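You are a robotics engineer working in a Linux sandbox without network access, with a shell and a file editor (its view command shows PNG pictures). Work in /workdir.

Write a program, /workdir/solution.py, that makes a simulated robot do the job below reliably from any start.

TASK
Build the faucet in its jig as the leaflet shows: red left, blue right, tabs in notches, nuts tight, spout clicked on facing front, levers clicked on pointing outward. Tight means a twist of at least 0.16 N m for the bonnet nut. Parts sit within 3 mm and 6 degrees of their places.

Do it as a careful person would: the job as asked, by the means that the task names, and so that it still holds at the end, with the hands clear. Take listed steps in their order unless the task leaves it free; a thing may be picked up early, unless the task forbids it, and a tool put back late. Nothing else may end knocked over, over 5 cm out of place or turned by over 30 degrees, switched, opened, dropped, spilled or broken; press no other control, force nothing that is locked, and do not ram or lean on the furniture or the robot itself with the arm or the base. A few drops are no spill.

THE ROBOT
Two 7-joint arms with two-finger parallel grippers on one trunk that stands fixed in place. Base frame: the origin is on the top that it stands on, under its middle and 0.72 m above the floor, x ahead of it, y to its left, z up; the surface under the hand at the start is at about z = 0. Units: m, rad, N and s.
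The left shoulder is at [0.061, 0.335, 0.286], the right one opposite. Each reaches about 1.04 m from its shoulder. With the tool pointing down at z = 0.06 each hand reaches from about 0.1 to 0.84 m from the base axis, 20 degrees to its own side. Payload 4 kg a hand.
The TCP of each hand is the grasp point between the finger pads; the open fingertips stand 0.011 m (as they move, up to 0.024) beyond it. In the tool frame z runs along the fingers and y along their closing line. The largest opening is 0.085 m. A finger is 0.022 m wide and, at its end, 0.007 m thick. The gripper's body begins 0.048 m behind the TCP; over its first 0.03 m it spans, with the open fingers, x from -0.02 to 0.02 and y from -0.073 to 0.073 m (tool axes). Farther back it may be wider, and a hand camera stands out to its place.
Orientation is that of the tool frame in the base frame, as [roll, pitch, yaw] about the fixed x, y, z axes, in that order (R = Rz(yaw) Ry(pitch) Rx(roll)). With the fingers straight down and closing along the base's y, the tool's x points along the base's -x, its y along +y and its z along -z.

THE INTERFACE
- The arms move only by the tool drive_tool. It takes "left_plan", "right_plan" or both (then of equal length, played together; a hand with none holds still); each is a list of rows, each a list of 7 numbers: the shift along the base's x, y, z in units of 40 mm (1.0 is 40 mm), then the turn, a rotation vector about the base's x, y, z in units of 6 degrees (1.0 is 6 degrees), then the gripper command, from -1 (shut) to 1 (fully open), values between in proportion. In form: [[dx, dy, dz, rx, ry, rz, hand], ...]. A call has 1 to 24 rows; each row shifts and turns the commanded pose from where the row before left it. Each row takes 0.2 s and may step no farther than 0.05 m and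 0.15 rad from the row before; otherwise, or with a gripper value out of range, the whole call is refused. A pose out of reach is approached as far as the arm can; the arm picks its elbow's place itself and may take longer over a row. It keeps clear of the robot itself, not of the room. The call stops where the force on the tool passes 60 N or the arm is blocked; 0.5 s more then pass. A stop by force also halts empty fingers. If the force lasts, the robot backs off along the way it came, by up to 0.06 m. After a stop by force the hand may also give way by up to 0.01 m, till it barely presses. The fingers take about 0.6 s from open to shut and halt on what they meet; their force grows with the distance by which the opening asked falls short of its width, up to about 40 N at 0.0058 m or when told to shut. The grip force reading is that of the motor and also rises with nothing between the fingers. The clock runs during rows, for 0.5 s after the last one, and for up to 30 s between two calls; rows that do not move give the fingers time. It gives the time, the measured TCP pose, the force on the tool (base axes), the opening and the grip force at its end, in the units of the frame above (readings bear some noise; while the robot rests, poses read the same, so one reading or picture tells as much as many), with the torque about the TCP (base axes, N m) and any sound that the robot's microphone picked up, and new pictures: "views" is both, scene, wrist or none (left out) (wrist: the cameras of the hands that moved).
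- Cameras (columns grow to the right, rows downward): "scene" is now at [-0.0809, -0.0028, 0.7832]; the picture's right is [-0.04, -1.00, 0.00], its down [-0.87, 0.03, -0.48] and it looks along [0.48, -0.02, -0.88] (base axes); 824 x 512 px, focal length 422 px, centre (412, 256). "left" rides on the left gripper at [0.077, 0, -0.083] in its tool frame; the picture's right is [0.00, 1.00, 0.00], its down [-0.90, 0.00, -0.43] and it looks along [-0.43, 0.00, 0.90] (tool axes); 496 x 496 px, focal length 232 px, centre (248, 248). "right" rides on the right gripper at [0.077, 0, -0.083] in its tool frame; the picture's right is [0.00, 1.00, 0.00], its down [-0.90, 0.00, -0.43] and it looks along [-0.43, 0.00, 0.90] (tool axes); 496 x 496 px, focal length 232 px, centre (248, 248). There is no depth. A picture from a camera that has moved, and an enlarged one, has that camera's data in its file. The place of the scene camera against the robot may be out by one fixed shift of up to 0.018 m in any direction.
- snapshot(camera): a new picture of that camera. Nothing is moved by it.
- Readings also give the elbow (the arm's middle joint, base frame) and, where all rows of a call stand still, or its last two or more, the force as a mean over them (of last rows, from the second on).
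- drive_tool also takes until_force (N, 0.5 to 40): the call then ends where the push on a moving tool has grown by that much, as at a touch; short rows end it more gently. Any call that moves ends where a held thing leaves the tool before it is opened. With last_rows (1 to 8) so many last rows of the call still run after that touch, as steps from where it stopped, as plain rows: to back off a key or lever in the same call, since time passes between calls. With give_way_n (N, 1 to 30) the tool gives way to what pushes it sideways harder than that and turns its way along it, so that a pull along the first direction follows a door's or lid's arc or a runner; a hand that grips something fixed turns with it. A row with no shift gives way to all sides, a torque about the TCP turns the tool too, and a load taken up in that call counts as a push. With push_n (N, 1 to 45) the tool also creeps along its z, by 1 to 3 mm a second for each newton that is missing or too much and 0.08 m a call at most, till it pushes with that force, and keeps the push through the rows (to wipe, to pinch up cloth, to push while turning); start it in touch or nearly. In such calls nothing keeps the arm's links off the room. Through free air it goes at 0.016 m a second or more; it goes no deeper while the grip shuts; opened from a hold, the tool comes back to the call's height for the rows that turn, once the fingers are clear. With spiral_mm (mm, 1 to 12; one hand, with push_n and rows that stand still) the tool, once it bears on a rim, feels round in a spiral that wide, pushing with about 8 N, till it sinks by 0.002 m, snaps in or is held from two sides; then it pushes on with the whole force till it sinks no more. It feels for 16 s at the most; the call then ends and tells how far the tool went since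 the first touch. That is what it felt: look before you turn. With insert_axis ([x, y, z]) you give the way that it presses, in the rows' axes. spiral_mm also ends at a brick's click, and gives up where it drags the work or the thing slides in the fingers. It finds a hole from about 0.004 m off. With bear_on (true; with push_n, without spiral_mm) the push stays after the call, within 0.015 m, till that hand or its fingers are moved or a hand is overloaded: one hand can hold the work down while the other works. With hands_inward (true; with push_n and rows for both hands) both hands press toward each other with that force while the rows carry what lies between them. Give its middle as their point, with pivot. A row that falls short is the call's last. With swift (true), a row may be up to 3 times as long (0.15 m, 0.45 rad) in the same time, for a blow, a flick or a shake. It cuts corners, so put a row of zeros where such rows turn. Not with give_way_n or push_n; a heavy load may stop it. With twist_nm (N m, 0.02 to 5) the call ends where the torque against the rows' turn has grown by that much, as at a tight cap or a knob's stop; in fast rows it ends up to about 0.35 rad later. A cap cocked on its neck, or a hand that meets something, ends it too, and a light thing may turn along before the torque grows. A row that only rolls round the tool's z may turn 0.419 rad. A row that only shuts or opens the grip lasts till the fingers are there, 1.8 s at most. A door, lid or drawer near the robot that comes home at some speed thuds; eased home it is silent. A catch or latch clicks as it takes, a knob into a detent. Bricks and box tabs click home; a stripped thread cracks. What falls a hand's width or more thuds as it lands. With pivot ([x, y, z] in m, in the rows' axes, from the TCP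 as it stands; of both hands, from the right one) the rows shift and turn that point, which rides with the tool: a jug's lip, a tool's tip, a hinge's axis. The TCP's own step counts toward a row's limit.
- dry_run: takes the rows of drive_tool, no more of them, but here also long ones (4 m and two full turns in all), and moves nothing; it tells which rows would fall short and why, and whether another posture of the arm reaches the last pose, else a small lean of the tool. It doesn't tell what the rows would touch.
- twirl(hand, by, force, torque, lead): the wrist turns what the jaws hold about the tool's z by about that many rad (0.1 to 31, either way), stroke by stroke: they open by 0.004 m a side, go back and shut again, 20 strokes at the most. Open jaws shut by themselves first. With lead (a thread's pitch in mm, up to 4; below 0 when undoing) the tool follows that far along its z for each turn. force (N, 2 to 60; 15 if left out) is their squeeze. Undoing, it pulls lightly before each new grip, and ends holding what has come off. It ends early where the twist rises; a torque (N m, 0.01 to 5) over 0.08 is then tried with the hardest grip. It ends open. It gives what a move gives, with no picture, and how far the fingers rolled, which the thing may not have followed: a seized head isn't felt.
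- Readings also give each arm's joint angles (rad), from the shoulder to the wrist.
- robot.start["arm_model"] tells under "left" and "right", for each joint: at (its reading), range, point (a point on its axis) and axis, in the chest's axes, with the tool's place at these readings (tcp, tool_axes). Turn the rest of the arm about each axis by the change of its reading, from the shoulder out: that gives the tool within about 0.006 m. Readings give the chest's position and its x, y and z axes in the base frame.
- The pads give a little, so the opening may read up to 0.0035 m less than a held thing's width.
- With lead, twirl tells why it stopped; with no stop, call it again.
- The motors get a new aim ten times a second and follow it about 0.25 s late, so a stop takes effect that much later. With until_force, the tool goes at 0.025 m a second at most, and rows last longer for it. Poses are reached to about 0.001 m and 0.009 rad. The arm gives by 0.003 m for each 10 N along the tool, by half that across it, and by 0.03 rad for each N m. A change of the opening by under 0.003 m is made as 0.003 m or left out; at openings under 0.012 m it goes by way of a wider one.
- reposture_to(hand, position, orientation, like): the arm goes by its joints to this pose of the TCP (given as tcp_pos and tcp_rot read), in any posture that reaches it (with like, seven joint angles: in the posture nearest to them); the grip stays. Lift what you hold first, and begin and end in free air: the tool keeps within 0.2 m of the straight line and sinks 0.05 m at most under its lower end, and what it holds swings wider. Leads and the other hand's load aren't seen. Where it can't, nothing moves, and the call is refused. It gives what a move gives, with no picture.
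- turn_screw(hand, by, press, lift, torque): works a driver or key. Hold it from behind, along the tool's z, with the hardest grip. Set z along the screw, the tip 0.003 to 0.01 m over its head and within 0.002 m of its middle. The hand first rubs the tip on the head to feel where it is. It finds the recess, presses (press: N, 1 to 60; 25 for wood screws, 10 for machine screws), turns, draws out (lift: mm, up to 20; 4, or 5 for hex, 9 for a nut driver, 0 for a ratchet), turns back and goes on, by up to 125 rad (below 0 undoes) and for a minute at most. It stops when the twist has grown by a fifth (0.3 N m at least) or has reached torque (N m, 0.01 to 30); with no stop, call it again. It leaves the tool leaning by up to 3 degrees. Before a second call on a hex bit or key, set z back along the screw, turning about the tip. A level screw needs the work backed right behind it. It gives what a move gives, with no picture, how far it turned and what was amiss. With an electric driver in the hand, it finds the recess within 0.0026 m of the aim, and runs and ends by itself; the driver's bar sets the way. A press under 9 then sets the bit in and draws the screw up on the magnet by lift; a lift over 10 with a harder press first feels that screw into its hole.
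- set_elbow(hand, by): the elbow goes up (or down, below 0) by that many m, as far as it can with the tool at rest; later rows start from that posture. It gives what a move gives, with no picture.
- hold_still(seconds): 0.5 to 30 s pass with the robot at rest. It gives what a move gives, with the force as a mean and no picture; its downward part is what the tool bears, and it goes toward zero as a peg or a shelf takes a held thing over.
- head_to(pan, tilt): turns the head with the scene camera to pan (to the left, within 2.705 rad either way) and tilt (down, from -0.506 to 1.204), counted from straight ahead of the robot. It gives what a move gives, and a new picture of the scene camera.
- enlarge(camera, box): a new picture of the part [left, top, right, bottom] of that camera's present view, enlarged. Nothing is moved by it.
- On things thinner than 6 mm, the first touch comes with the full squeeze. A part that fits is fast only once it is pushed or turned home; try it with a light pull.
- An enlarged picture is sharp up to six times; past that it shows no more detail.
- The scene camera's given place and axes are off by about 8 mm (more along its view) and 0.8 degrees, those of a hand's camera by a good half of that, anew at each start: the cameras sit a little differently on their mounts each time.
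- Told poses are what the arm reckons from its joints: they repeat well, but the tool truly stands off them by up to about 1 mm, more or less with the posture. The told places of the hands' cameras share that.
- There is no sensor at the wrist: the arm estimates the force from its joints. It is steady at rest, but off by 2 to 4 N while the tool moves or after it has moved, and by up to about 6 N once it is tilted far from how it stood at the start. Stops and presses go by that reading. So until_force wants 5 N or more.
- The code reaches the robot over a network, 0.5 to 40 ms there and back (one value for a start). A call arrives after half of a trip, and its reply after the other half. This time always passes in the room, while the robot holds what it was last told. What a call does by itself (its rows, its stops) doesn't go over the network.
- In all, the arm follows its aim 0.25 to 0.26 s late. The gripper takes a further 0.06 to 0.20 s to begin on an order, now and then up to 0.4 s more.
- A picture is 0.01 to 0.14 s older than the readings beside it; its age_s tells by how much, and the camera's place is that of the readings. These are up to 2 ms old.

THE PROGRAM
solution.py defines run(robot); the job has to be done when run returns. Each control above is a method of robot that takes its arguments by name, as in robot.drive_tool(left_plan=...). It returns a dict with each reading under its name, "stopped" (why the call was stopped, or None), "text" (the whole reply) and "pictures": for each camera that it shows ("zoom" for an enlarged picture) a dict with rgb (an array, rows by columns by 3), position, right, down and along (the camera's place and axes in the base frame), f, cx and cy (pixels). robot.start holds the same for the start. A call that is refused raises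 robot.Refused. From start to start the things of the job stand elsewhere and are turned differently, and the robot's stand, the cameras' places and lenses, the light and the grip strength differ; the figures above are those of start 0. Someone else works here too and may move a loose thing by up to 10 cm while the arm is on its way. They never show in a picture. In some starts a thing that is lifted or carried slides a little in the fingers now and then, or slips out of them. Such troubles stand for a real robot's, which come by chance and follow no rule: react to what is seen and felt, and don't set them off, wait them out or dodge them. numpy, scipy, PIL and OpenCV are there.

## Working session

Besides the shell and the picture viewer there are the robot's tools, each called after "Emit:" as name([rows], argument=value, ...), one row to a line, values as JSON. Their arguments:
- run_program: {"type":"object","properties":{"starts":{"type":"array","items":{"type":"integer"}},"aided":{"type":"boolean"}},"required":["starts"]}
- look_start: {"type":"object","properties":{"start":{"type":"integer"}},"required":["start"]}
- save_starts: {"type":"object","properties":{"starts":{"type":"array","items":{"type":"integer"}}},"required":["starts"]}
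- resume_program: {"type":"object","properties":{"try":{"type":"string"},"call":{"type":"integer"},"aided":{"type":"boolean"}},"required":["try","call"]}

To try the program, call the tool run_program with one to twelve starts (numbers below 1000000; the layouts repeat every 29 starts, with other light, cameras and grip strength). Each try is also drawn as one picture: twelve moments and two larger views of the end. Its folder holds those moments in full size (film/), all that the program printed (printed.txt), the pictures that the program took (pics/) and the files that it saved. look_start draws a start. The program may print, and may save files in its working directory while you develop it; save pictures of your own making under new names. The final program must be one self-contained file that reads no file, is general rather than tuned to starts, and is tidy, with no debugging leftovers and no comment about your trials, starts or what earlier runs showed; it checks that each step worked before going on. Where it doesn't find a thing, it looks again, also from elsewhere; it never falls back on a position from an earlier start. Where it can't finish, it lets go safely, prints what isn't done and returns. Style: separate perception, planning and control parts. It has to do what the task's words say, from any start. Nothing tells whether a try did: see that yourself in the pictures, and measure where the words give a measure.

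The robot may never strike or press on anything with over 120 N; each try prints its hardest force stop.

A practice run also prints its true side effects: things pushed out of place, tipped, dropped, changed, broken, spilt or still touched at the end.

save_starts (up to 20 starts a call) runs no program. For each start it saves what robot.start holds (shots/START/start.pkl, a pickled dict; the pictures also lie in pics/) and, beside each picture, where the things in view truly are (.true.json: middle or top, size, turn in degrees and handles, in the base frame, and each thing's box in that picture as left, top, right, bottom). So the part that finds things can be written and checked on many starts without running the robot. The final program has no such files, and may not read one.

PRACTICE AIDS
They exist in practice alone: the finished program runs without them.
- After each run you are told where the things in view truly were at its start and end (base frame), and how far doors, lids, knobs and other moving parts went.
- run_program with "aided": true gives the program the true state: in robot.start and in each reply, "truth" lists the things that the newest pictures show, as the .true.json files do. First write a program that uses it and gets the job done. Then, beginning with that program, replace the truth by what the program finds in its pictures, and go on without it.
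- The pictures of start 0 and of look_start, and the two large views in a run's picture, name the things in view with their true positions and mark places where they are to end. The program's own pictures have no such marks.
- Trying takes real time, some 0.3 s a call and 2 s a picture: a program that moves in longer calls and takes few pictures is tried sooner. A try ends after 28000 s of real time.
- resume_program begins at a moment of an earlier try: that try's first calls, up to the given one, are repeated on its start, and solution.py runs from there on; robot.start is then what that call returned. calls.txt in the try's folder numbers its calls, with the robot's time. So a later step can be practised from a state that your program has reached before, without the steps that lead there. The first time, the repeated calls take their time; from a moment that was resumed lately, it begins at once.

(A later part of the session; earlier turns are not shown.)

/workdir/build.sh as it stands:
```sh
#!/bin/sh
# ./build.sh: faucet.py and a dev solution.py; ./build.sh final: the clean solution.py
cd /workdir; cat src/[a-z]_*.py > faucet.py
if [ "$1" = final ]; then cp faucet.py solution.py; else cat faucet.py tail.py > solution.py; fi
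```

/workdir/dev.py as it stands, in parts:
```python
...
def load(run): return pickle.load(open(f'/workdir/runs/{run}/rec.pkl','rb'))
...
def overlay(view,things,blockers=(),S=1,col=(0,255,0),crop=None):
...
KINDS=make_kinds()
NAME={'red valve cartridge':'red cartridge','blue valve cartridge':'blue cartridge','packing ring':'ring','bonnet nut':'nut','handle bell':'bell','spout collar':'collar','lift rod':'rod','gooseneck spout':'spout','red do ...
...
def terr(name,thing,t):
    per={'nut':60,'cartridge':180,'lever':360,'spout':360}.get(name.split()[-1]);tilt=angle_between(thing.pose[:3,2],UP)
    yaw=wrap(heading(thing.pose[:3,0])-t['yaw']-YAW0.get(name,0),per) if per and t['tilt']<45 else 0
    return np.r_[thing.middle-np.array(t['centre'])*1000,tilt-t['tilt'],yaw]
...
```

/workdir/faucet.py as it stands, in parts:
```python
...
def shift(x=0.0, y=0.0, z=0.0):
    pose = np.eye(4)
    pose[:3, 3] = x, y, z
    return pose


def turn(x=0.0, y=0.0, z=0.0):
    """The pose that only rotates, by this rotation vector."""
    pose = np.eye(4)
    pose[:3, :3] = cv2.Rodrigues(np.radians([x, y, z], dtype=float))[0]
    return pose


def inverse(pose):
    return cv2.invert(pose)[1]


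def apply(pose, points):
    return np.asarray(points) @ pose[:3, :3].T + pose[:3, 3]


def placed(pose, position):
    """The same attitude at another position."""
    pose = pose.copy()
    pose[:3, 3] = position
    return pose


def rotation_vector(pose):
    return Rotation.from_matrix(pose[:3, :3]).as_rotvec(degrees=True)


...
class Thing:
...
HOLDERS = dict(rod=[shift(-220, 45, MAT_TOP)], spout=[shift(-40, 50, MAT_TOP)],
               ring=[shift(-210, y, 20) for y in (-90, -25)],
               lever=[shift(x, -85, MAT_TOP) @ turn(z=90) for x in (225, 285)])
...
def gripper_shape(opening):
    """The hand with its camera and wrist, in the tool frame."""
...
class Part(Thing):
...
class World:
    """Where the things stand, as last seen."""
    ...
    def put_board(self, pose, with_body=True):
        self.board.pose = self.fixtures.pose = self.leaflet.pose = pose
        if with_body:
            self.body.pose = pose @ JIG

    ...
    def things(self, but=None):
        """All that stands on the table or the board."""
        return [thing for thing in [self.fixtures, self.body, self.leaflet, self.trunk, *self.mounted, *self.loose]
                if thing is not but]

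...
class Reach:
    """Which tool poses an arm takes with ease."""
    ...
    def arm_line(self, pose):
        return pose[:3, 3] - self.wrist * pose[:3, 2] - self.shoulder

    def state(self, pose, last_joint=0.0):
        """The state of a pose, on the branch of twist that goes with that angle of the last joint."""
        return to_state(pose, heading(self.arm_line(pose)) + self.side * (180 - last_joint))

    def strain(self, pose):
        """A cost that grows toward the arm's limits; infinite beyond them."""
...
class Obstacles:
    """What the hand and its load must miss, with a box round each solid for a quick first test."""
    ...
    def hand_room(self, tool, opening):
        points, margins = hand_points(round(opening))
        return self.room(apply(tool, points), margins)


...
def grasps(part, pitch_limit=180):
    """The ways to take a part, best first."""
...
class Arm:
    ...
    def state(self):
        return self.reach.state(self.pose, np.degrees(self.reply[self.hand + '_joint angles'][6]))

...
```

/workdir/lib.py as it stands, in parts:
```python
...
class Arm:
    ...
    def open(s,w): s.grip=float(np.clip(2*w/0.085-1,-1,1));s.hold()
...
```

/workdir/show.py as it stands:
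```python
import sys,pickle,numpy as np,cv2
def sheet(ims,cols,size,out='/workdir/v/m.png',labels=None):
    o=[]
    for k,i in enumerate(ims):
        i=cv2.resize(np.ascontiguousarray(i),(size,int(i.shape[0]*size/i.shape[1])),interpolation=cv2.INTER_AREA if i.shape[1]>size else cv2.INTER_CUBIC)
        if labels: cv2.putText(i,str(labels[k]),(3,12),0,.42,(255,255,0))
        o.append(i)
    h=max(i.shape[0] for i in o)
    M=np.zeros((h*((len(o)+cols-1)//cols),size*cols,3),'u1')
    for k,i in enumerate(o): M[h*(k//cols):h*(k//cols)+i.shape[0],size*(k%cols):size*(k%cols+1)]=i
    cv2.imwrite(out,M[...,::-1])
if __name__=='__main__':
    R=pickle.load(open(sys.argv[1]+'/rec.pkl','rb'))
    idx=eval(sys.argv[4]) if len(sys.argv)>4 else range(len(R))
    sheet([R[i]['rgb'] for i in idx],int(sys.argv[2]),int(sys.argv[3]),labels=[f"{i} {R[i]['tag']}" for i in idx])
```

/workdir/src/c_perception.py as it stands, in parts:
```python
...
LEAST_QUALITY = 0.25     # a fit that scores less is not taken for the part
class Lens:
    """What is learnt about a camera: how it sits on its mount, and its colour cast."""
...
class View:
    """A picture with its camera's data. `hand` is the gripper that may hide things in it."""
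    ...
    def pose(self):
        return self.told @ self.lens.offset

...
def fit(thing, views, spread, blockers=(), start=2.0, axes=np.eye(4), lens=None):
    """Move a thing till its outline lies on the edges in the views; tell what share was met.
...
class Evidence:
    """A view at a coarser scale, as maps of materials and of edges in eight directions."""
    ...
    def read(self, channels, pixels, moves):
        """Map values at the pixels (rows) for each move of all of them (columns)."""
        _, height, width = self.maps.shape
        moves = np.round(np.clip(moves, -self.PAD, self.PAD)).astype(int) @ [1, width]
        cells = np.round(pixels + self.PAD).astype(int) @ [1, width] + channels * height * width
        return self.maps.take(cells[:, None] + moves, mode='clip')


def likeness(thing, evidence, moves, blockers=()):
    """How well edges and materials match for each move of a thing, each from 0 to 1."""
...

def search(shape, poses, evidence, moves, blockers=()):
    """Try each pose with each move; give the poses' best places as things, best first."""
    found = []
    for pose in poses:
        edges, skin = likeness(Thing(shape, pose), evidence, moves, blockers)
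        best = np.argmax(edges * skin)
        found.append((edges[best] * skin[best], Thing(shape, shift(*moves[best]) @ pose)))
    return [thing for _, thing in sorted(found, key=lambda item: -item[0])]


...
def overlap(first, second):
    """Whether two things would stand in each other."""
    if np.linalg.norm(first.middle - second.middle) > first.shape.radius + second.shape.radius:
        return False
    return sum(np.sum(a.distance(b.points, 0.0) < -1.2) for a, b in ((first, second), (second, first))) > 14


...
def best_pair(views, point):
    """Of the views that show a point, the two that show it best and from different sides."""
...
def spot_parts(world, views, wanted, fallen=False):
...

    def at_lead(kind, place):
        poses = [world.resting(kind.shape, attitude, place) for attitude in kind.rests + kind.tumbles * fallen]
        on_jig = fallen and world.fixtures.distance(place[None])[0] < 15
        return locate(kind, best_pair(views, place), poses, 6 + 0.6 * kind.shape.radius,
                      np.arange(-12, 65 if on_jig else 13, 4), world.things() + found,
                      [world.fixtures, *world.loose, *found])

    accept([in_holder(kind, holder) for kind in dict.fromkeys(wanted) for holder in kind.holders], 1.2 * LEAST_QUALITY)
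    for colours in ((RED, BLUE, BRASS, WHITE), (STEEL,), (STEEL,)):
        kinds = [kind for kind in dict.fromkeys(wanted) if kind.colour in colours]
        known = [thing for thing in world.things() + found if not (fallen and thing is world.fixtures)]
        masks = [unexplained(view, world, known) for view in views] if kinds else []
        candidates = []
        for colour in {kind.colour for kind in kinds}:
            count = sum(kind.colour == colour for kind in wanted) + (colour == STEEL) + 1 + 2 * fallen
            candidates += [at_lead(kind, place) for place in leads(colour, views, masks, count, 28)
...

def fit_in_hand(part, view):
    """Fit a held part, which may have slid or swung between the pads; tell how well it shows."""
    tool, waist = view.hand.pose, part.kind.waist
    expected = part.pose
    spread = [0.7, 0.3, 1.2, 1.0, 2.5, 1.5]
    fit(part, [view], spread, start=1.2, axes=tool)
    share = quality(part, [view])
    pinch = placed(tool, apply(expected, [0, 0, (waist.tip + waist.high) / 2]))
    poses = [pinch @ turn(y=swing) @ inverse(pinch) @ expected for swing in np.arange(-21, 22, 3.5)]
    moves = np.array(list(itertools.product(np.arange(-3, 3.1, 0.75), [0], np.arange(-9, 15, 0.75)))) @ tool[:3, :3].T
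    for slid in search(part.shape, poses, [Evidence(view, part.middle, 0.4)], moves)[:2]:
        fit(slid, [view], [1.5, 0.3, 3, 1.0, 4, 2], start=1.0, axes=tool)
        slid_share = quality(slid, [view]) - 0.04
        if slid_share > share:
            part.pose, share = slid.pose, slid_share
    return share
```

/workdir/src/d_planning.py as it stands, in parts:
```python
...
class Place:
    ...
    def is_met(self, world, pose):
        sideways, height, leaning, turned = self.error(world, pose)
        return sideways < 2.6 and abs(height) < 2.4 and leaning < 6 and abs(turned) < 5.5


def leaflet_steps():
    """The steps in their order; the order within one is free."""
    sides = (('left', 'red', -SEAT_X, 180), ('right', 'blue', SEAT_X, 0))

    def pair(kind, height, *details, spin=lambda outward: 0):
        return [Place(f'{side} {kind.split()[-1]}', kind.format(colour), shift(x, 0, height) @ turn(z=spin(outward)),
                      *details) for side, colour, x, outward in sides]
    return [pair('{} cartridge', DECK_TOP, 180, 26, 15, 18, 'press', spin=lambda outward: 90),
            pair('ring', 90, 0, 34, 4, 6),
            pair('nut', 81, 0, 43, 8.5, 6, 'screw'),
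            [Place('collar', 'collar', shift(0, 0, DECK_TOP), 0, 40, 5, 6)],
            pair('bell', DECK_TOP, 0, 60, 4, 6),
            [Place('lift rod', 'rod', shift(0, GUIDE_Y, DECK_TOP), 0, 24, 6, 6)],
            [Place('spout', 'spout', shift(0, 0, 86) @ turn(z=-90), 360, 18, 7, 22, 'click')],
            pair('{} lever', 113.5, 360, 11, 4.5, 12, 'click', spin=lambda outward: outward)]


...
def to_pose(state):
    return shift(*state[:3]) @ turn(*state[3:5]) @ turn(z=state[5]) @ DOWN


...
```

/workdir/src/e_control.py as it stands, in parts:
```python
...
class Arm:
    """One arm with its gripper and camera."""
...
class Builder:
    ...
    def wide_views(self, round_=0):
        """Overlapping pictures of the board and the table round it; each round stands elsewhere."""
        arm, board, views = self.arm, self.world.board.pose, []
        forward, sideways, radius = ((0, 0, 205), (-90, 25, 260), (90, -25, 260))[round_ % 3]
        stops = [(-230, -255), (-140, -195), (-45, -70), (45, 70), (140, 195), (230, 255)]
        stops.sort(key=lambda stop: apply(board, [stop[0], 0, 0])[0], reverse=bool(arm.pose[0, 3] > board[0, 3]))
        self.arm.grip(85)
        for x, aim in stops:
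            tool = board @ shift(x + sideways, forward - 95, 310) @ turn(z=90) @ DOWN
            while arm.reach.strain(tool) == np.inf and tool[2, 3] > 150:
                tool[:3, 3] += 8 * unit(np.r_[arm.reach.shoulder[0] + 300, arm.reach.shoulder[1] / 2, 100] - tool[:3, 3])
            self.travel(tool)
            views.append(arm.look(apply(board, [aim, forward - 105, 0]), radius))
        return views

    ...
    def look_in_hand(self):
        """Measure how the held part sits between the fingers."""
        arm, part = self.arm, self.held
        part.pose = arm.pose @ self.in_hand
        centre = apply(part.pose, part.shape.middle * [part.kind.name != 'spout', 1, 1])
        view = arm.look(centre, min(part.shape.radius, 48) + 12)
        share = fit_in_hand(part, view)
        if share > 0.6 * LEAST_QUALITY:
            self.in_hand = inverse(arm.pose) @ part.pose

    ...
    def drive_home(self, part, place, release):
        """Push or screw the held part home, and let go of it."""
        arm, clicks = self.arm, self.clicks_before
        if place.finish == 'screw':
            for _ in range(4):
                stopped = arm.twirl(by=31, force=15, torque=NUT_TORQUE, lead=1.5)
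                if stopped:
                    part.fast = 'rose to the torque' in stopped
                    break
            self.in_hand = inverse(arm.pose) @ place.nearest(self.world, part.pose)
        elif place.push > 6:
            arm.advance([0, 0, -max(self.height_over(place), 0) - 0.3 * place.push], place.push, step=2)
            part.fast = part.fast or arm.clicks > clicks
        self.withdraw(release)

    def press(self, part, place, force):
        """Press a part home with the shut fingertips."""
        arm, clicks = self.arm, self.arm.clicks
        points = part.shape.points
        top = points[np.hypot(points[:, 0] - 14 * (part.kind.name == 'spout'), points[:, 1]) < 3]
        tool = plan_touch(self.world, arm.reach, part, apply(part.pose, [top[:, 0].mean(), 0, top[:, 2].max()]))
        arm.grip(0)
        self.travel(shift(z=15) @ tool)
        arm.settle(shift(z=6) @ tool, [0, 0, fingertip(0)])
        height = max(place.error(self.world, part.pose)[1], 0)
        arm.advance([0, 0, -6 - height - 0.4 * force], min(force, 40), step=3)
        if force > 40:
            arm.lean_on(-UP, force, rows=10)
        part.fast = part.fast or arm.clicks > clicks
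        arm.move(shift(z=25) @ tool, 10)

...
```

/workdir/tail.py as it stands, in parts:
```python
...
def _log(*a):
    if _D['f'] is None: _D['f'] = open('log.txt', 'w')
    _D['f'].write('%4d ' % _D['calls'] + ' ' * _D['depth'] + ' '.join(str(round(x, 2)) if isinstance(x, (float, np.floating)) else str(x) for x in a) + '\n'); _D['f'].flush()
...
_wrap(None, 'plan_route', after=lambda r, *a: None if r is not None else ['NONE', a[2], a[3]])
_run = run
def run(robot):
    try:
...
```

```bash
cd /workdir; cut -c1-210 runs/019_start1/log.txt | head -230; tail -1 runs/019_start1/log.txt
```

```text
   5 . head_to {'pan': 0, 'tilt': 1.05} t 10.9 [ 350.2 -400.1  400.1] F [-0.2  0.5  1. ] w 85.3 None 
   5 <find_board 0.65 [ 418.6  -19.1    0.     0.  -179.7] 
   5 learn_kit
  10  <look 0 [187.   74.3 310.2   0.2   0.2 270.1] 
  12  <look 1 [276.9  74.9 309.8   0.2   0.3 270.2] 
  14  <look 2 [371.7  75.7 310.1   0.2   0.3 270.1] 
  16  <look 3 [462.1  76.  309.5   0.2   0.3 270.1] 
  18  <look 4 [557.3  76.3 310.2   0.1   0.3 270.1] 
  20  <look 5 [646.9  77.1 309.    0.2   0.3 270.2] 
  20  <find_board 0.85 [ 419.2  -15.3    0.     0.2 -179.9] 
  23  <look 6 [417.6  55.3 260.1  -0.1   0.1 270.1] 
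  27  <look 7 [418.4  55.4 200.1  -0.3  -0.1  -9.9] 
  29  <look 8 [417.6  54.9 199.9  -0.   -0.2  79.9] 
  31  <look 9 [417.8  55.3 200.2   0.   -0.2 190.1] 
  31  <calibrate 0.71 [ 420.1   61.6   -0.1    0.  -180. ] [ 420.2   -8.3   -0.     0.  -180. ] [ 1.7 -3.3  1.4] [ 0.5 -0.1  0. ] 
  31  spot_parts
  31   <locate ring 0.77 [629.7  81.8  21.1   0.  180. ] ERR[-0.3 -0.2  1.   0.   0. ] 
  31   <locate ring 0.71 [ 629.7   16.9   21.7    0.  -179.9] ERR[-0.3 -0.1  1.6  0.   0. ] 
  31   <locate rod 0.68 [ 639.7  -52.7   13.4    0.  -179.9] ERR[-0.3  0.3  1.4  0.   0. ] 
  31   <locate spout 0.3 [ 459.9  -58.3   12.4    0.  -179.9] ERR[ 0.  -0.3 -0.9  0.   0.1] 
  31   <locate red lever 0.14 [195.1  76.7  11.    0.  -89.3] ERR[60.4 -0.5 -0.4  0.   0.7] 
  31   <locate red lever 0.62 [135.3  77.   11.3   0.  -89.4] ERR[ 0.6 -0.2 -0.1  0.   0.6] 
  31   <locate blue lever 0.57 [195.1  76.7  11.    0.  -89.3] ERR[ 0.4 -0.5 -0.4  0.   0.7] 
  31   <locate blue lever 0.15 [135.3  77.   11.4   0.  -89.4] ERR[-59.4  -0.2  -0.1   0.    0.6] 
  31   <locate red cartridge 0.48 [666.4 112.   13.5   0.   65.3] ERR[-0.6  0.   1.5  0.   0.3] (1.4s)
  31   <locate blue cartridge 0.53 [564.  169.5  -0.1   0.   15.5] ERR[-0.  -0.5 -0.1  0.  -0.5] (1.5s)
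  31   <locate nut 0.59 [694.6  12.3  13.2   0.   60.3] ERR[-0.4  0.3  1.2  0.   0.3] 
  31   <locate nut 0.54 [712.5  91.   13.2   0.   19.7] ERR[-0.5  0.   1.3  0.   0.7] 
  31   <locate nut 0.59 [694.7  12.3  13.    0.   60.3] ERR[-0.3  0.3  1.1  0.   0.3] 
  31   <locate collar 0.68 [ 538.2  -33.6   12.4    0.  -179.4] ERR[ 0.2 -0.6  0.4  0.   0. ] 
  31   <locate bell 0.25 [538.6 -26.8  -2.8   0.    0.6] ERR[273.6 -18.8 -14.8   0.    0. ] 
  31   <locate spout 0.08 [537.2 -33.4   9.    7.9  81.3] ERR[126.5  59.3   1.2   7.9 -98.7] 
  31   <locate collar 0.31 [ 267.2   83.    36.1   32.5 -113.1] ERR[-272.2  110.3   22.3   32.5    0. ] 
  31   <locate bell 0.57 [265.1  76.8  12.5   0.    1.1] ERR[ 0.1 -0.2  0.5  0.   0. ] 
  31   <locate spout 0.11 [270.5  -4.4   3.3   0.   93.2] ERR[-147.    98.4  -10.     0.   -86.8] 
  31   <locate collar 0.33 [264.1  -6.6  32.4  23.6 -62.9] ERR[-273.4   22.    19.5   23.6    0. ] 
  31   <locate bell 0.46 [265.1  -8.3  12.4   0.  -60.6] ERR[ 0.1 -0.3  0.4  0.   0. ] 
  31   <locate spout 0.1 [273.4  -2.1   1.6   0.   94.3] ERR[-145.   100.6  -11.7    0.   -85.7] 
  31   <locate collar 0.14 [ 715.5   90.6   13.2   18.1 -118.3] ERR[176.2 120.4   0.7  18.1   0. ] 
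  31   <locate bell 0.1 [ 710.5  105.3    2.1   15.  -117.5] ERR[443.9  22.6 -10.7  15.    0. ] 
  31   <locate spout 0.04 [ 705.5   97.     7.9    0.  -137.8] ERR[257.4 124.9  -5.4   0.   42.2] 
  31   <locate collar 0.35 [263.9  -4.5  35.6  24.9 -86.6] ERR[-273.5   23.9   22.5   24.9    0. ] 
  31   <locate bell 0.45 [265.2  -8.9  10.9   0.   -0.4] ERR[ 0.2 -0.9 -1.1  0.   0. ] 
  31   <locate spout 0.12 [268.9 -13.9  -6.9   0.   93.6] ERR[-148.9   88.9  -20.2    0.   -86.4] 
  31   <locate collar 0.18 [ 271.8   86.1   34.6   35.  -147.6] ERR[-271.1  115.1   20.6   35.     0. ] 
  31   <locate bell 0.55 [ 264.8   76.    10.7    0.  -119.6] ERR[-0.2 -1.  -1.3  0.   0. ] 
  31   <locate spout 0.1 [266.   87.1  20.3   0.   23.7] ERR[-107.9  163.1    7.     0.  -156.3] 
  31   <locate spout 0.04 [ 705.5   97.     7.9    0.  -137.8] ERR[257.4 124.9  -5.4   0.   42.2] 
  31   <locate spout 0.2 [881.6   4.1  -0.1   0.  119.2] ERR[444.8 101.2 -13.4   0.  -60.8] 
  31   <locate spout 0.0 
  31  <spot_parts ['ring', 'ring', 'rod', 'red lever', 'blue lever', 'nut', 'nut', 'blue cartridge', 'red cartridge', 'collar', 'bell', 'bell'] (20.6s)
  31 fill left cartridge ==================== t 52.6 cpu 24.14 wait 61.31
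  31  inspect
  34   <look 10 [521.2 112.2 184.5   0.3   0.1 209.5] 
  36   <look 11 [664.6  63.8 184.6   0.3   0.2 209.5] 
  36   <locate red cartridge 0.59 [667.1 111.4  11.8   0.   64.8] ERR[ 0.1 -0.6 -0.2  0.  -0.2] (1.4s)
  37  dry_run every row is in reach
  37  <plan_step mounts True cost 0.15 pitch 0 open 22.8 22.8 [667.1 111.4  69.8  -0.   -0.  154.8] [471.   61.6 121.8   0.   -0.  180. ] 
  37  take
  40   <look 12 [665.9 110.9 115.    0.1  -0.3 154.7] 
  40   <quality 0.63 [667.3 111.8  11.9   0.2  64.8] ERR[ 0.3 -0.1 -0.1  0.2 -0.2] 
  46   . drive_tool {'until_force': 9} t 89.8 [667.5 111.7  69.9] F [-0.3 -0.1 -0.1] w 22.4 None 
  51  <take opening 8.8 of 8.8 
  53  insert
  56   <look 13 [469.5  61.4 160.6  -0.1   0.2 179.8] 
  56   <fit_in_hand 0.62 change [ 0.2  0.  -0.1] [-0.7  0.3 -0.3] ERR[ 0.2  0.7 -0.4  0.8  0.1] 
  60   <hold_at miss [ 0.6 -0.3 -0. ] [ 0.1 -0.1  0.1] 
  61   . drive_tool {'until_force': 6} t 103.9 [471.9  61.5 137.7] F [ 0.5 -0.3 -5.2] w 8.8 stopped in row 5 (left hand): the force on the tool changed by as much 
  61   <push_on at [ 0.9 15.9  0.2  0.1] 
  62   <look 14 [471.9  61.5 137.7   0.8   0.2 179.8] 
  62   <fit_in_hand 0.47 change [-0.   0.3 -0.1] [-0.   0.9 -0. ] ERR[ 0.1 -0.1 -0.2  0.   0.1] 
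  66   <hold_at miss [-0.2  0.1  0.3] [0.  0.  0.1] 
  67   . drive_tool {'until_force': 6} t 109.2 [472.6  61.  137.8] F [ 2.3  0.5 -2.6] w 8.8 stopped in row 6 (left hand): the force on the tool changed by as much 
  67   <push_on at [ 0.3 16.1  0.1  0. ] 
  68   <look 15 [472.6  61.  137.8   0.8   1.2 179.8] 
  68   <fit_in_hand 0.5 change [-0.1 -0.4  0.5] [ 0.1 -0.2  0.1] ERR[ 0.3  0.8 -0.6 -1.7 -0. ] 
  69   . drive_tool {'push_n': 8, 'spiral_mm': 3} t 126.6 [472.1  63.3 129.4] F [-0.3 -3.9  4.8] w 8.8 None 
  70   . drive_tool {'until_force': 6} t 128.0 [471.8  62.9 125.3] F [-0.3 -1.7 -3.5] w 8.8 stopped in row 3 (left hand): the force on the tool changed by as much 
  70   <push_on at [1.6 3.  0.5 0.1] 
  70  drive_home
  71   . drive_tool {'until_force': 18} t 129.5 [471.9  63.  125.3] F [-4.6  0.  12.3] w 8.8 None 
  73  examine
  77   <look 16 [371.8  13.7 185.8   0.   -0.  179.9] 
  79   <look 17 [420.5 110.3 185.3  -0.    0.2 210.3] 
  79   <refit_body 0.68 [ 419.3   61.5   -0.1    0.  -179.3] 
  79   <locate red cartridge 0.61 [470.1  62.6  67.9   1.4  94.4] ERR[-0.1 -0.3 -0.2  0.4 -0.6] 
  79  <examine off place [0.5 4.  1.4 3.6] fast False ERR[-0.1 -0.3 -0.2  0.4 -0.6] (4.6s)
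  79  press
  85   . drive_tool {'until_force': 35} t 151.1 [472.3  61.9 148.1] F [-6.2  1.6 26.5] w 0.0 None 
  86  examine
  90   <look 18 [419.8  61.3 185.    0.1  -0.  150.2] 
  92   <look 19 [323.8 109.2 185.7  -0.1  -0.2 120.2] 
  92   <refit_body 0.71 [ 419.6   61.5   -0.     0.  -179.3] 
  92   <locate red cartridge 0.7 [470.   62.2  64.7   2.2  92.5] ERR[ 0.2 -0.6  0.7  0.2 -0.5] 
  92  <examine off place [0.6 0.7 2.2 1.7] fast False ERR[ 0.2 -0.6  0.7  0.2 -0.5] (3.4s)
  92 fill right cartridge ==================== t 160.3 cpu 34.82 wait 267.53
  92  inspect
  94   <look 20 [468.1 169.6 184.8  -0.1  -0.  120.3] 
  96   <look 21 [564.5 313.8 185.1  -0.1  -0.  120.2] 
  96   <locate blue cartridge 0.63 [564.3 169.6   0.4   0.   15.8] ERR[ 0.3 -0.4  0.4  0.  -0.2] (1.5s)
  97  dry_run every row is in reach
  97  <plan_step mounts True cost 0.31 pitch 0 open 22.8 22.8 [564.3 169.6  58.3  -0.   -0.  165.8] [368.6  60.9 122.   -0.   -0.   60.7] 
  97  take
 100   <look 22 [564.6 169.4 103.8   0.2  -0.1 165.8] 
 100   <quality 0.67 [564.3 169.5   0.4   0.2  15.8] ERR[ 0.3 -0.4  0.4  0.2 -0.2] 
 104   . drive_tool {'until_force': 9} t 175.8 [564.7 170.   58.5] F [0.1 1.  0.6] w 22.8 None 
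 109  <take opening 8.8 of 8.8 
 111  insert
 116   <look 23 [368.1  59.9 160.4   0.   -0.4  60.8] 
 116   <fit_in_hand 0.52 change [0.3 0.1 0.7] [-0.6  0.5  0.1] ERR[ 0.5 -0.2 -0.2  0.4 -0.3] 
 120   <hold_at miss [0.7 0.8 0. ] [-0.2  0.4  0. ] 
 121   . drive_tool {'until_force': 6} t 195.8 [368.7  61.4 135.4] F [ 0.   0.  -3.6] w 8.8 stopped in row 7 (left hand): the force on the tool changed by as much 
 121   <push_on at [ 0.3 12.8  0.5  0. ] 
 121  drive_home
 122   . drive_tool {'until_force': 18} t 198.3 [368.8  61.1 124.4] F [-2.7  2.5  9. ] w 8.8 None 
 124  examine
 128   <look 24 [419.7 158.  189.4  -0.2   0.4  59.8] 
 130   <look 25 [468.2 109.8 189.1  -0.    0.2 120. ] 
 130   <refit_body 0.63 [ 419.7   61.7   -0.     0.  -179.5] 
 130   <locate blue cartridge 0.63 [369.1  60.8  66.2   0.  -89. ] ERR[ 0.1 -0.2  0.2  0.  -0. ] 
 130  <examine off place [0.6 2.2 0.  0.4] fast False ERR[ 0.1 -0.2  0.2  0.  -0. ] (6.4s)
 130 fill left ring ==================== t 212.6 cpu 43.4 wait 350.14
 130  inspect
 133   <look 26 [534.2  81.9 186.3  -0.1   0.2 119.9] 
 135   <look 27 [630.1 226.1 186.7  -0.2   0.3 119.9] 
 135   <locate ring 0.8 [630.1  81.5  19.9   0.    0. ] ERR[ 0.1 -0.5 -0.1  0.   0. ] 
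 136  dry_run every row is in reach
 136  <plan_step mounts True cost 3.42 pitch 0 open 37.2 37.2 [630.1  81.5  44.5  -0.    0.  135. ] [470.7  62.2 114.5  -0.   -0.  135.5] 
 136  take
 139   <look 28 [630.5  81.4  91.2  -0.3   0.1 135.1] 
 139   <quality 0.77 [630.2  81.7  19.9   0.    0. ] ERR[ 0.2 -0.3 -0.1  0.   0. ] 
 142   . drive_tool {'until_force': 9} t 226.1 [630.1  82.5  44.3] F [-0.7 -0.7 -1.2] w 37.7 None 
 146  <take opening 23.1 of 23.2 
 148  insert
 153   <look 29 [471.   62.4 162.5  -0.3   0.1 135.6] 
 153   <fit_in_hand 0.24 change [-3.5  0.1  5.1] [  0.1 -15.5   0.1] ERR[-2.2  2.2 -5.1 15.3  0. ] 
 155   <hold_at miss [ 0.2 -0.1  0.1] [ 0.2 -0.1 -0. ] 
 156   . drive_tool {'until_force': 6} t 240.0 [467.9  65.7 141.5] F [ 0.7 -2.1  0.5] w 22.8 stopped in row 6 (left hand): the force on the tool changed by as much 
 156   <push_on at [ 0.5 22.2  0.3  0. ] 
 157   <look 30 [467.9  65.7 141.5 -10.7 -11.  135.5] 
 157   <fit_in_hand 0.27 change [-0.2 -0.1 -0.2] [ 0.  -1.3  0. ] ERR[ -1.    0.7  -5.7 -12.6   0. ] 
 163   <hold_at miss [ 0.5  0.4 -0.3] [-0.2 -0.  -0.1] 
 164   . drive_tool {'until_force': 6} t 246.7 [467.9  66.2 141.6] F [-2.5 -0.3 -1.6] w 22.8 stopped in row 6 (left hand): the force on the tool changed by as much 
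 164   <push_on at [ 0.8 22.6  0.2  0. ] 
 165   <look 31 [467.9  66.2 141.6 -12.  -11.7 135.4] 
 165   <fit_in_hand 0.25 change [-0.3 -0.1 -0.1] [ 0.1 -1.7  0. ] ERR[ -0.7   0.8  -5.5 -13.3   0. ] 
 166   . drive_tool {'push_n': 8, 'spiral_mm': 3} t 250.4 [467.7  66.  113.9] F [-3.3 -1.4 -0.9] w 22.8 stopped in row 6 (left hand): it sank and bears again, or is held from 
 167   . drive_tool {'until_force': 6} t 251.2 [467.7  65.7 116.8] F [-0.3 -0.6 -2.3] w 22.8 None 
 167   <push_on at [ 0.6 -2.2  1.3  0. ] 
 167  drive_home
 169  examine
 173   <look 32 [420.1  61.9 184.9   0.4   0.  150.2] 
 175   <look 33 [324.2 110.  185.1  -0.1  -0.1 120.2] 
 175   <refit_body 0.67 [ 419.9   61.4   -0.     0.  -179.7] 
 175   <locate ring 0.68 [472.1  61.1  89.9   0.    0.1] ERR[ 0.1  0.1 -0.2 -2.   0. ] 
 175  <examine off place [ 1.3 -0.1  0.   0. ] fast False ERR[ 0.1  0.1 -0.2 -2.   0. ] (3.8s)
 175 fill right ring ==================== t 262.4 cpu 49.42 wait 461.12
 175  inspect
 177   <look 34 [534.6  17.6 184.4   0.1   0.1 119.8] 
 179   <look 35 [677.8 113.4 185.2  -0.    0.1 119.7] 
 179   <locate ring 0.79 [630.1  16.5  19.2   0.  179.7] ERR[ 0.1 -0.5 -0.8  0.   0. ] 
 180  dry_run every row is in reach
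 180  <plan_step mounts True cost 3.44 pitch 0 open 37.2 37.2 [630.1  16.5  43.8  -0.    0.  149.7] [368.9  61.2 114.5  -0.    0.  135.3] 
 180  take
 183   <look 36 [630.4  16.8  88.9   0.   -0.  149.7] 
 183   <quality 0.79 [629.9  17.   19.2   0.  179.7] ERR[-0.1 -0.  -0.8  0.   0. ] 
 185   . drive_tool {'until_force': 9} t 275.6 [629.9  17.   43. ] F [ 1.1 -1.4 -0.8] w 37.7 None 
 188  <take opening 22.4 of 23.2 
 190  insert
 193   <look 37 [369.4  61.9 160.6   0.2  -0.1 135. ] 
 193   <fit_in_hand 0.2 change [-0.4  0.2 -0.3] [-0.1  0.8  0. ] ERR[-0.4  0.5 -0.7  0.7  0. ] 
 194   <hold_at miss [ 0.1 -0.  -0.3] [-0.4 -0.   0. ] 
 195   . drive_tool {'until_force': 6} t 287.4 [369.7  60.1 115.7] F [ 0.8  0.7 -1.6] w 21.8 stopped in row 10 (left hand): the force on the tool changed by as muc 
 195   <push_on at [0.6 1.5 0.4 0. ] 
 195  drive_home
 197  examine
 201   <look 38 [420.5 110.4 185.3   0.1   0.2 150.3] 
 203   <look 39 [323.6 157.8 184.8   0.1   0.2 180.2] 
 203   <refit_body 0.62 [ 419.8   61.4   -0.2    0.  -179.7] 
 203   <locate ring 0.57 [368.8  60.3  91.2   0.  165.9] ERR[-0.2 -0.7 -0.8  0.   0. ] 
 203  <examine off place [0.8 1.4 0.  0. ] fast False ERR[-0.2 -0.7 -0.8  0.   0. ] (4.2s)
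 203 fill left nut ==================== t 298.1 cpu 55.21 wait 526.78
 203  inspect
 205   <look 40 [551.3  61.  184.7   0.2   0.4 180.1] 
 207   <look 41 [695.  156.5 183.9   0.2   0.5 180.1] 
 207   <locate nut 0.63 [695.1  11.5  12.2   0.   60. ] ERR[ 0.1 -0.5  0.2  0.  -0. ] 
 207  <plan_step NONE (2.3s)
 207  make_safe
 207  inspect
 209   <look 42 [598.5 108.4 185.1   0.2   0.1 180.1] 
 211   <look 43 [599.1 -35.7 185.1   0.1   0.2 150.1] 
 211   <locate nut 0.66 [695.2  11.3  11.7   0.   60. ] ERR[ 0.2 -0.7 -0.3  0.   0. ] 
 211  <plan_step NONE (2.2s)
 211  make_safe
 211  inspect
 213   <look 44 [599.  -36.4 185.1   0.1   0.2 150.2] 
 215   <look 45 [647.4 156.  185.3   0.    0.2 150.2] 
 215   <locate nut 0.62 [695.3  11.5  11.3   0.   60. ] ERR[ 0.3 -0.5 -0.7  0.  -0. ] 
 215  <plan_step NONE (2.2s)
 215  make_safe
 215  inspect
 217   <look 46 [647.4 155.8 185.1   0.1   0.2 150.2] 
 219   <look 47 [599.6 -36.7 184.6   0.2   0.2 150.2] 
 219   <locate nut 0.58 [695.2  11.6  11.5   0.   59.8] ERR[ 0.2 -0.4 -0.4  0.  -0.2] 
 219  <plan_step NONE (2.0s)
 219  make_safe
 219  inspect
 221   <look 48 [599.8 -36.4 185.    0.1   0.2 150.2] 
 223   <look 49 [647.5 156.6 184.8   0.    0.2 150.2] 
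 223   <locate nut 0.59 [695.   11.5  11.6   0.   60. ] ERR[ 0.  -0.5 -0.3  0.  -0. ] 
 223  <plan_step NONE (2.0s)
 223  make_safe
 223  inspect
 225   <look 50 [551.6  11.7 184.6   0.2   0.1 150.2] 
 227   <look 51 [647.3 156.1 184.7   0.    0.2 150.2] 
 227   <locate nut 0.63 [695.2  11.5  11.    0.   59.9] ERR[ 0.2 -0.5 -1.   0.  -0.1] 
 227  <plan_step NONE (1.9s)
 227  make_safe
 227  inspect
 229   <look 52 [647.2 156.1 184.8   0.1   0.2 150.2] 
 231   <look 53 [552.1  12.3 185.2   0.2   0.1 150.2] 
 231   <locate nut 0.65 [695.1  11.4  11.2   0.   60. ] ERR[ 0.1 -0.6 -0.8  0.  -0. ] 
 231  <plan_step NONE (2.0s)
 231  make_safe
 231  inspect
 233   <look 54 [552.1  12.2 185.    0.1   0.2 150.2] 
 235   <look 55 [647.6 155.9 184.4   0.1   0.3 150.2] 
 235   <locate nut 0.64 [695.1  11.3  11.7   0.   59.9] ERR[ 0.1 -0.7 -0.2  0.  -0.1] 
 235  <plan_step NONE (1.9s)
 235  make_safe
 241 END cpu 90.7 wait 615.59 real 706.0
```

```bash
cd /workdir && export OPENBLAS_NUM_THREADS=1 && cat >> dev.py <<'E'
import glob
def looks(run):
    d=glob.glob(f'/workdir/runs/{run}*')[0];return pickle.load(open(d+'/looks.pkl','rb'))['looks']
def lview(z,like=None):
    like=like or z
    v=View.__new__(View);v.rgb=cv2.imdecode(z['png'],1);v.told,v.focal,v.centre=z['told'],z['focal'],z['centre']
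    v.lens=Lens();v.lens.offset,v.lens.gains=like['offset'],like['gains'];v.hand=Thing(gripper_shape(round(z['opening'])),z['tool']);return v
def lworld(z):
    w=World();w.put_board(z['board']);w.body.pose=z['body']
    w.loose=[Part(KINDS[n],p) for n,p in z['loose']];w.mounted=[Part(KINDS[n],p) for n,p in z['mounted']];return w
def held(z): return Part(KINDS[z['held'][0]],z['tool']@z['held'][1])
def lreach(z,s=1): return Reach(pickle.load(open(f'/workdir/shots/{s%29}/start.pkl','rb')),z['hand'])
def truth_of(z,name,near):
    T=[t for t in z['truth'] if NAME.get(t['name'])==name];return min(T,key=lambda t:np.linalg.norm(np.array(t['centre'])*1000-near))
E
python - <<'E'
from dev import *
L=looks('019');ims=[]
for i in (29,37,14):
    z=L[i];v=lview(z);ims.append(overlay(v,[held(z)]))
w=lworld(L[10]);sp=Part(KINDS['spout'],w.board.pose@HOLDERS['spout'][0])
V=[lview(z,L[10]) for z in L[:6]]
for v in best_pair(V,sp.middle): ims.append(overlay(v,[sp],S=2,crop=(sp.middle,110)))
ims.append(V[3].rgb)
sheet(ims,3,600)
z=L[41];w=lworld(z);reach=lreach(z);part=[p for p in w.loose if p.kind.name=='nut' and p.pose[1,3]<50][0]
ob=Obstacles(w,w.things(but=part))
for g in grasps(part,20):
    t=part.pose@g.pose
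    print(g.pitch,round(g.cost,1),reach.state(t).round(),'span',np.linalg.norm(reach.arm_line(t)).round(),np.round([reach.strain(t),*ob.hand_room(t,g.width)],1),np.round(g.openings,1).tolist()) if g.cost<.5 else 0
print([p.kind.name for p in w.loose])
E
```

```text
0 0.1 [695.  12.  40.  -0.  -0.  90.] span 716.0 [ 1.3 -0.2  5.2] [[45.0, 6.9], [40.0, 4.4], [37.0, 2.8]]
0 0.1 [695.  12.  40.  -0.  -0. 150.] span 716.0 [ 1.1 -0.2  5.2] [[45.0, 6.9], [40.0, 4.4], [37.0, 3.0]]
0 0.1 [695.  12.  40.  -0.  -0. 210.] span 716.0 [ 1.3 -0.2  5.2] [[45.0, 6.9], [40.0, 4.4], [37.0, 2.8]]
0 0.1 [695.  12.  40.  -0.  -0. 270.] span 716.0 [ 1.4 -0.2  5.2] [[45.0, 6.9], [40.0, 4.4], [37.0, 2.8]]
0 0.1 [695.  12.  40.  -0.  -0. 330.] span 716.0 [ inf -0.2  5.2] [[45.0, 6.9], [40.0, 4.4], [37.0, 3.0]]
0 0.1 [695.  12.  40.  -0.  -0.  30.] span 716.0 [ 1.4 -0.2  5.2] [[45.0, 6.9], [40.0, 4.4], [37.0, 2.8]]
10 0.5 [695.  15.  40. -10.  -0.  90.] span 691.0 [ 0.2 -0.2  3.3] [[45.0, 6.9], [40.0, 4.4], [37.0, 2.8]]
10 0.5 [692.  14.  40.  -5.  -9. 150.] span 659.0 [ 0.  -0.2  3.3] [[45.0, 6.9], [40.0, 4.4], [37.0, 3.0]]
10 0.5 [692.  11.  40.   5.  -9. 210.] span 686.0 [ 0.2 -0.2  3.3] [[45.0, 6.9], [40.0, 4.4], [37.0, 2.8]]
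10 0.5 [695.   9.  40.  10.   0. 270.] span 743.0 [ inf -0.2  3.3] [[45.0, 6.9], [40.0, 4.4], [37.0, 2.8]]
10 0.5 [697.  11.  40.   5.   9. 330.] span 772.0 [ inf -0.2  3.3] [[45.0, 6.9], [40.0, 4.4], [37.0, 2.8]]
10 0.5 [697.  14.  40.  -5.   9.  30.] span 748.0 [ inf -0.2  3.3] [[45.0, 6.9], [40.0, 4.4], [37.0, 2.8]]
10 0.5 [695.   9.  40.  10.   0.  90.] span 743.0 [ inf -0.2  3.3] [[45.0, 6.9], [40.0, 4.4], [37.0, 2.8]]
10 0.5 [697.  11.  40.   5.   9. 150.] span 772.0 [ inf -0.2  3.3] [[45.0, 6.9], [40.0, 4.4], [37.0, 2.8]]
10 0.5 [697.  14.  40.  -5.   9. 210.] span 748.0 [ inf -0.2  3.3] [[45.0, 6.9], [40.0, 4.4], [37.0, 2.8]]
10 0.5 [695.  15.  40. -10.  -0. 270.] span 691.0 [ 0.3 -0.2  3.3] [[45.0, 6.9], [40.0, 4.4], [37.0, 2.8]]
10 0.5 [692.  14.  40.  -5.  -9. 330.] span 659.0 [ inf -0.2  3.3] [[45.0, 6.9], [40.0, 4.4], [37.0, 2.8]]
10 0.5 [692.  11.  40.   5.  -9.  30.] span 686.0 [ 0.3 -0.2  3.3] [[45.0, 6.9], [40.0, 4.4], [37.0, 2.8]]
['rod', 'red lever', 'blue lever', 'nut', 'nut', 'collar', 'bell', 'bell']
```

View /workdir/v/m.png

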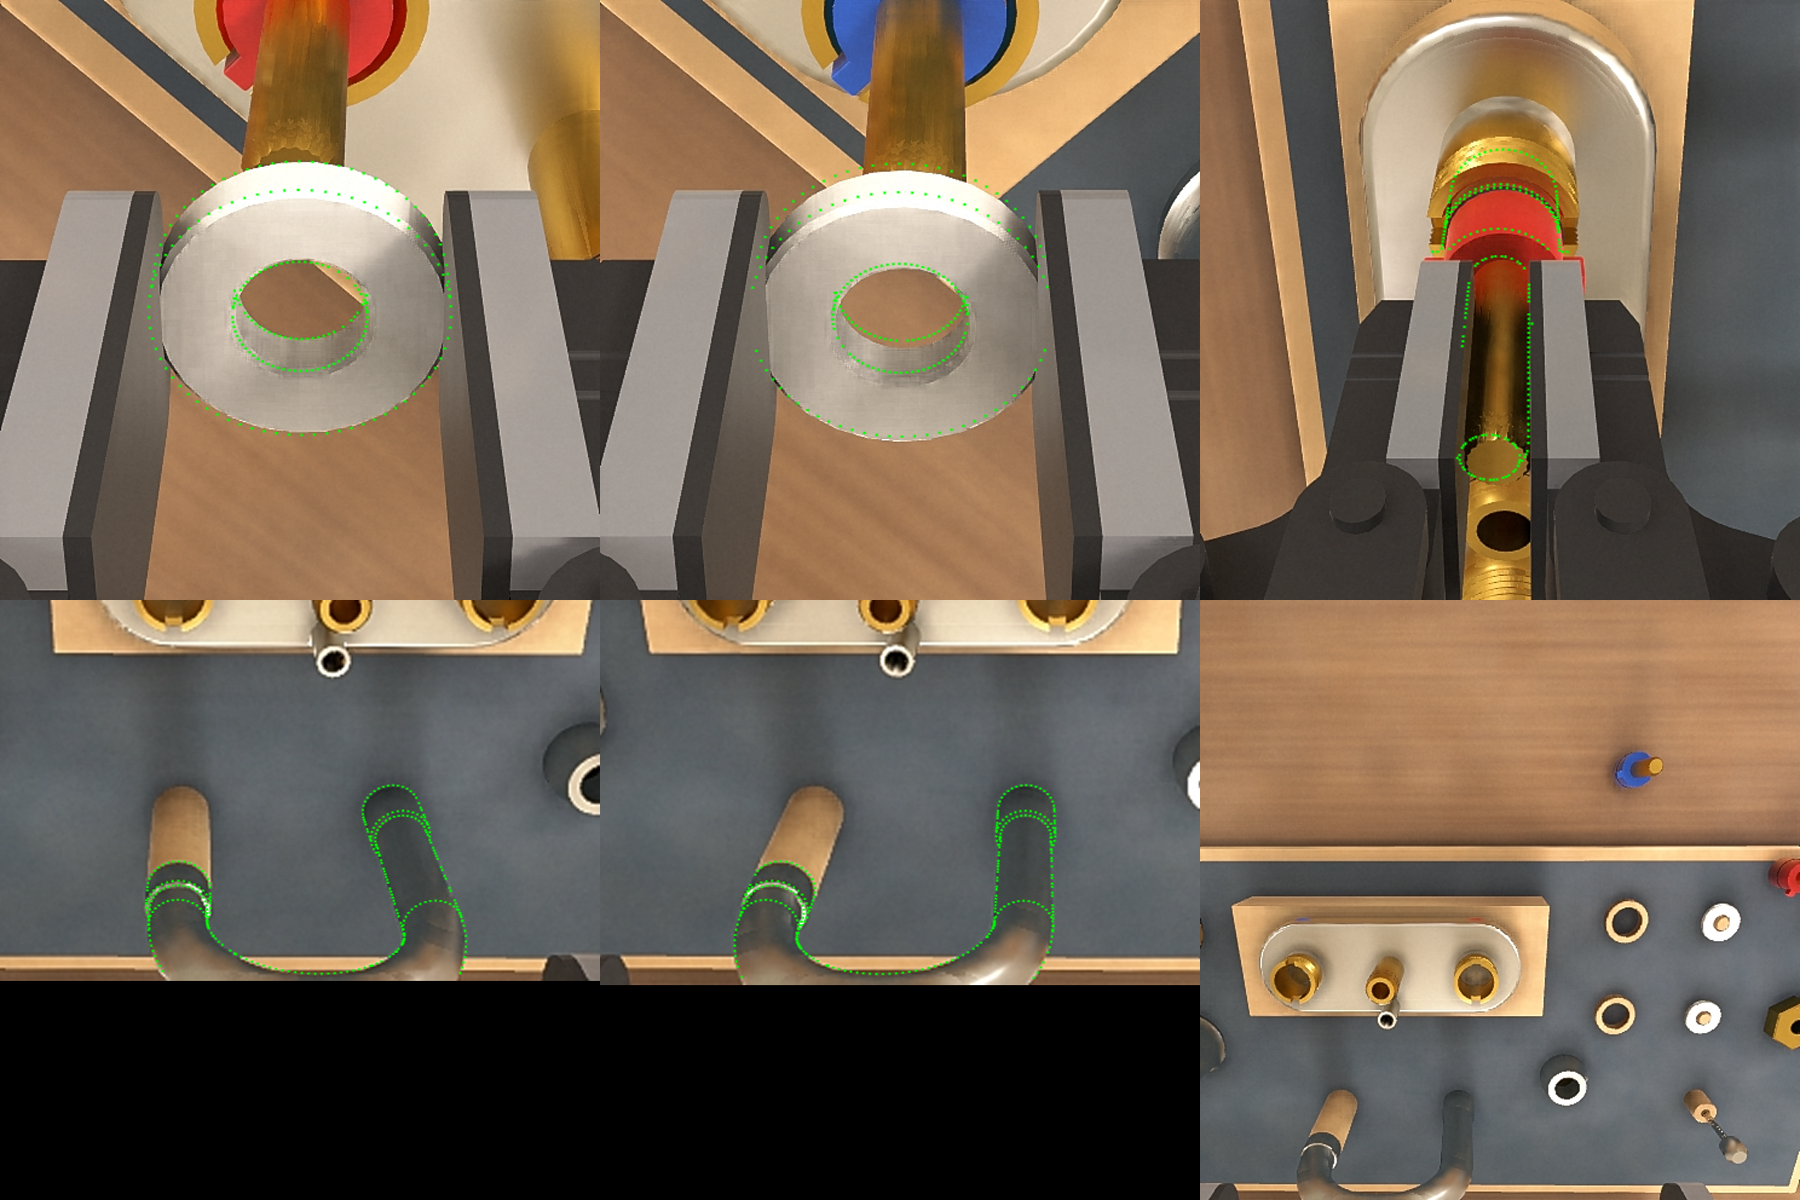

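```bash
cd /workdir && export OPENBLAS_NUM_THREADS=1 && python - <<'E'
s=open('src/c_perception.py').read()
s=s.replace('''    if np.linalg.norm(first.middle - second.middle) > first.shape.radius + second.shape.radius:
        return False
''','''    apart = np.linalg.norm(first.middle - second.middle)
    if apart > first.shape.radius + second.shape.radius:
        return False
    if apart + abs(first.shape.radius - second.shape.radius) < 4:
        return True
''')
s=s.replace('''def search(shape, poses, evidence, moves, blockers=()):
    """Try each pose with each move; give the poses' best places as things, best first."""
    found = []
    for pose in poses:
        edges, skin = likeness(Thing(shape, pose), evidence, moves, blockers)
        best = np.argmax(edges * skin)
        found.append((edges[best] * skin[best], Thing(shape, shift(*moves[best]) @ pose)))
''','''def search(shape, poses, evidence, moves, by_colour=True):
    """Try each pose with each move; give the poses' best places as things, best first."""
    found = []
    for pose in poses:
        edges, skin = likeness(Thing(shape, pose), evidence, moves)
        scores = edges * skin ** by_colour
        found.append((scores.max(), Thing(shape, shift(*moves[scores.argmax()]) @ pose)))
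''')
a=s.index('def fit_in_hand')
s=s[:a]+'''def fit_in_hand(part, view):
    """Fit a held part, which may have slid or swung between the pads; tell how well it shows.

    Only edges count, since the hand's shadow changes the colours.
    """
    tool, waist, expected = view.hand.pose, part.kind.waist, part.pose
    share = fit(part, [view], [0.7, 0.3, 1.2, 1.0, 2.5, 1.5], start=1.2, axes=tool)
    pinch = placed(tool, apply(expected, [0, 0, (waist.tip + waist.high) / 2]))
    poses = [pinch @ turn(y=swing) @ inverse(pinch) @ expected for swing in np.arange(-21, 22, 3.5)]
    moves = np.array(list(itertools.product(np.arange(-3, 3.1, 0.75), [0], np.arange(-9, 15, 0.75)))) @ tool[:3, :3].T
    for slid in search(part.shape, poses, [Evidence(view, part.middle, 0.4)], moves, by_colour=False)[:2]:
        slid_share = fit(slid, [view], [1.5, 0.3, 3, 1.0, 4, 2], start=1.0, axes=tool) - 0.07
        if slid_share > share:
            part.pose, share = slid.pose, slid_share
    return share
'''
s=s.replace("for holder in kind.holders], 1.2 * LEAST_QUALITY)","for holder in kind.holders], LEAST_QUALITY)")
open('src/c_perception.py','w').write(s)

s=open('src/d_planning.py').read()
s=s.replace("DECK_TOP, 180, 26, 15, 18, 'press'","DECK_TOP, 180, 26, 21, 18, 'press'")
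s=s.replace('''        return sideways < 2.6 and abs(height) < 2.4 and leaning < 6 and abs(turned) < 5.5''',
'''        highest = 1.3 if self.finish == 'press' else 2.4
        return sideways < 2.6 and -2.6 < height < highest and leaning < 6 and abs(turned) < 5.5''')
open('src/d_planning.py','w').write(s)

s=open('src/e_control.py').read()
s=s.replace("forward - 95, 310","forward - 55, 310").replace("[aim, forward - 105, 0]), radius","[aim, forward - 75, 0]), radius").replace("((0, 0, 205), (-90, 25, 260), (90, -25, 260))","((0, 0, 225), (-110, 25, 260), (60, -25, 260))")
s=s.replace("if share > 0.6 * LEAST_QUALITY:\n            self.in_hand","if share > LEAST_QUALITY:\n            self.in_hand")
s=s.replace("- 0.3 * place.push]","- 0.8 * place.push]").replace("-6 - height - 0.4 * force]","-6 - height - 0.8 * force]")
open('src/e_control.py','w').write(s)

s=open('tail.py').read()
s=s.replace("_run = run\n","""_mv = Arm.move
def _move(arm, pose, *a, **k):
    if sys._getframe(1).f_code.co_name != 'settle': return _mv(arm, pose, *a, **k)
    p0, a0 = arm.pose, to_pose(arm.aim); r = _mv(arm, pose, *a, **k); p1 = arm.pose
    _log('settle asked', (pose - a0)[:3, 3].round(1), rotation_vector(pose @ inverse(a0)), 'got', (p1 - p0)[:3, 3], rotation_vector(p1 @ inverse(p0)), 'lag', (p1 - pose)[:3, 3], rotation_vector(p1 @ inverse(pose)))
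    return r
Arm.move = _move
_run = run
""")
open('tail.py','w').write(s)
E
./build.sh; python - <<'E'
from dev import *
L=looks('019')
for i in (13,14,15,23,29,37):
    z=L[i];v=lview(z);p=held(z);p0=p.pose;t0=time.time();q=fit_in_hand(p,v);print(i,p.kind.name,round(q,2),(inverse(z['tool'])@(p.pose-p0))[:3,3],rotation_vector(inverse(z['tool'])@p.pose@inverse(p0)@z['tool']),terr(p.kind.name,p,truth_of(z,p.kind.name,p.middle)),round(time.time()-t0,1))
E
```

```text
13 red cartridge 0.81 [ 0.24  0.02 -0.06] [-0.66  0.3  -0.28] [ 0.19  0.68 -0.37  0.76  0.06] 0.1
14 red cartridge 0.74 [-0.05  0.31 -0.06] [-0.05  0.91 -0.03] [ 0.07 -0.08 -0.21  0.04  0.13] 0.1
15 red cartridge 0.74 [-0.08 -0.41  0.54] [ 0.14 -0.21  0.08] [ 0.29  0.77 -0.62 -1.71 -0.01] 0.1
23 blue cartridge 0.79 [0.33 0.1  0.69] [-0.56  0.53  0.11] [ 0.45 -0.19 -0.19  0.39 -0.29] 0.1
29 ring 0.75 [-0.22  0.17  0.35] [-0.09  0.62  0.01] [-0.29  0.27 -0.27  0.84  0.  ] 0.1
37 ring 0.73 [-0.39  0.22 -0.3 ] [-0.06  0.82  0.02] [-0.36  0.47 -0.7   0.72  0.  ] 0.1
```

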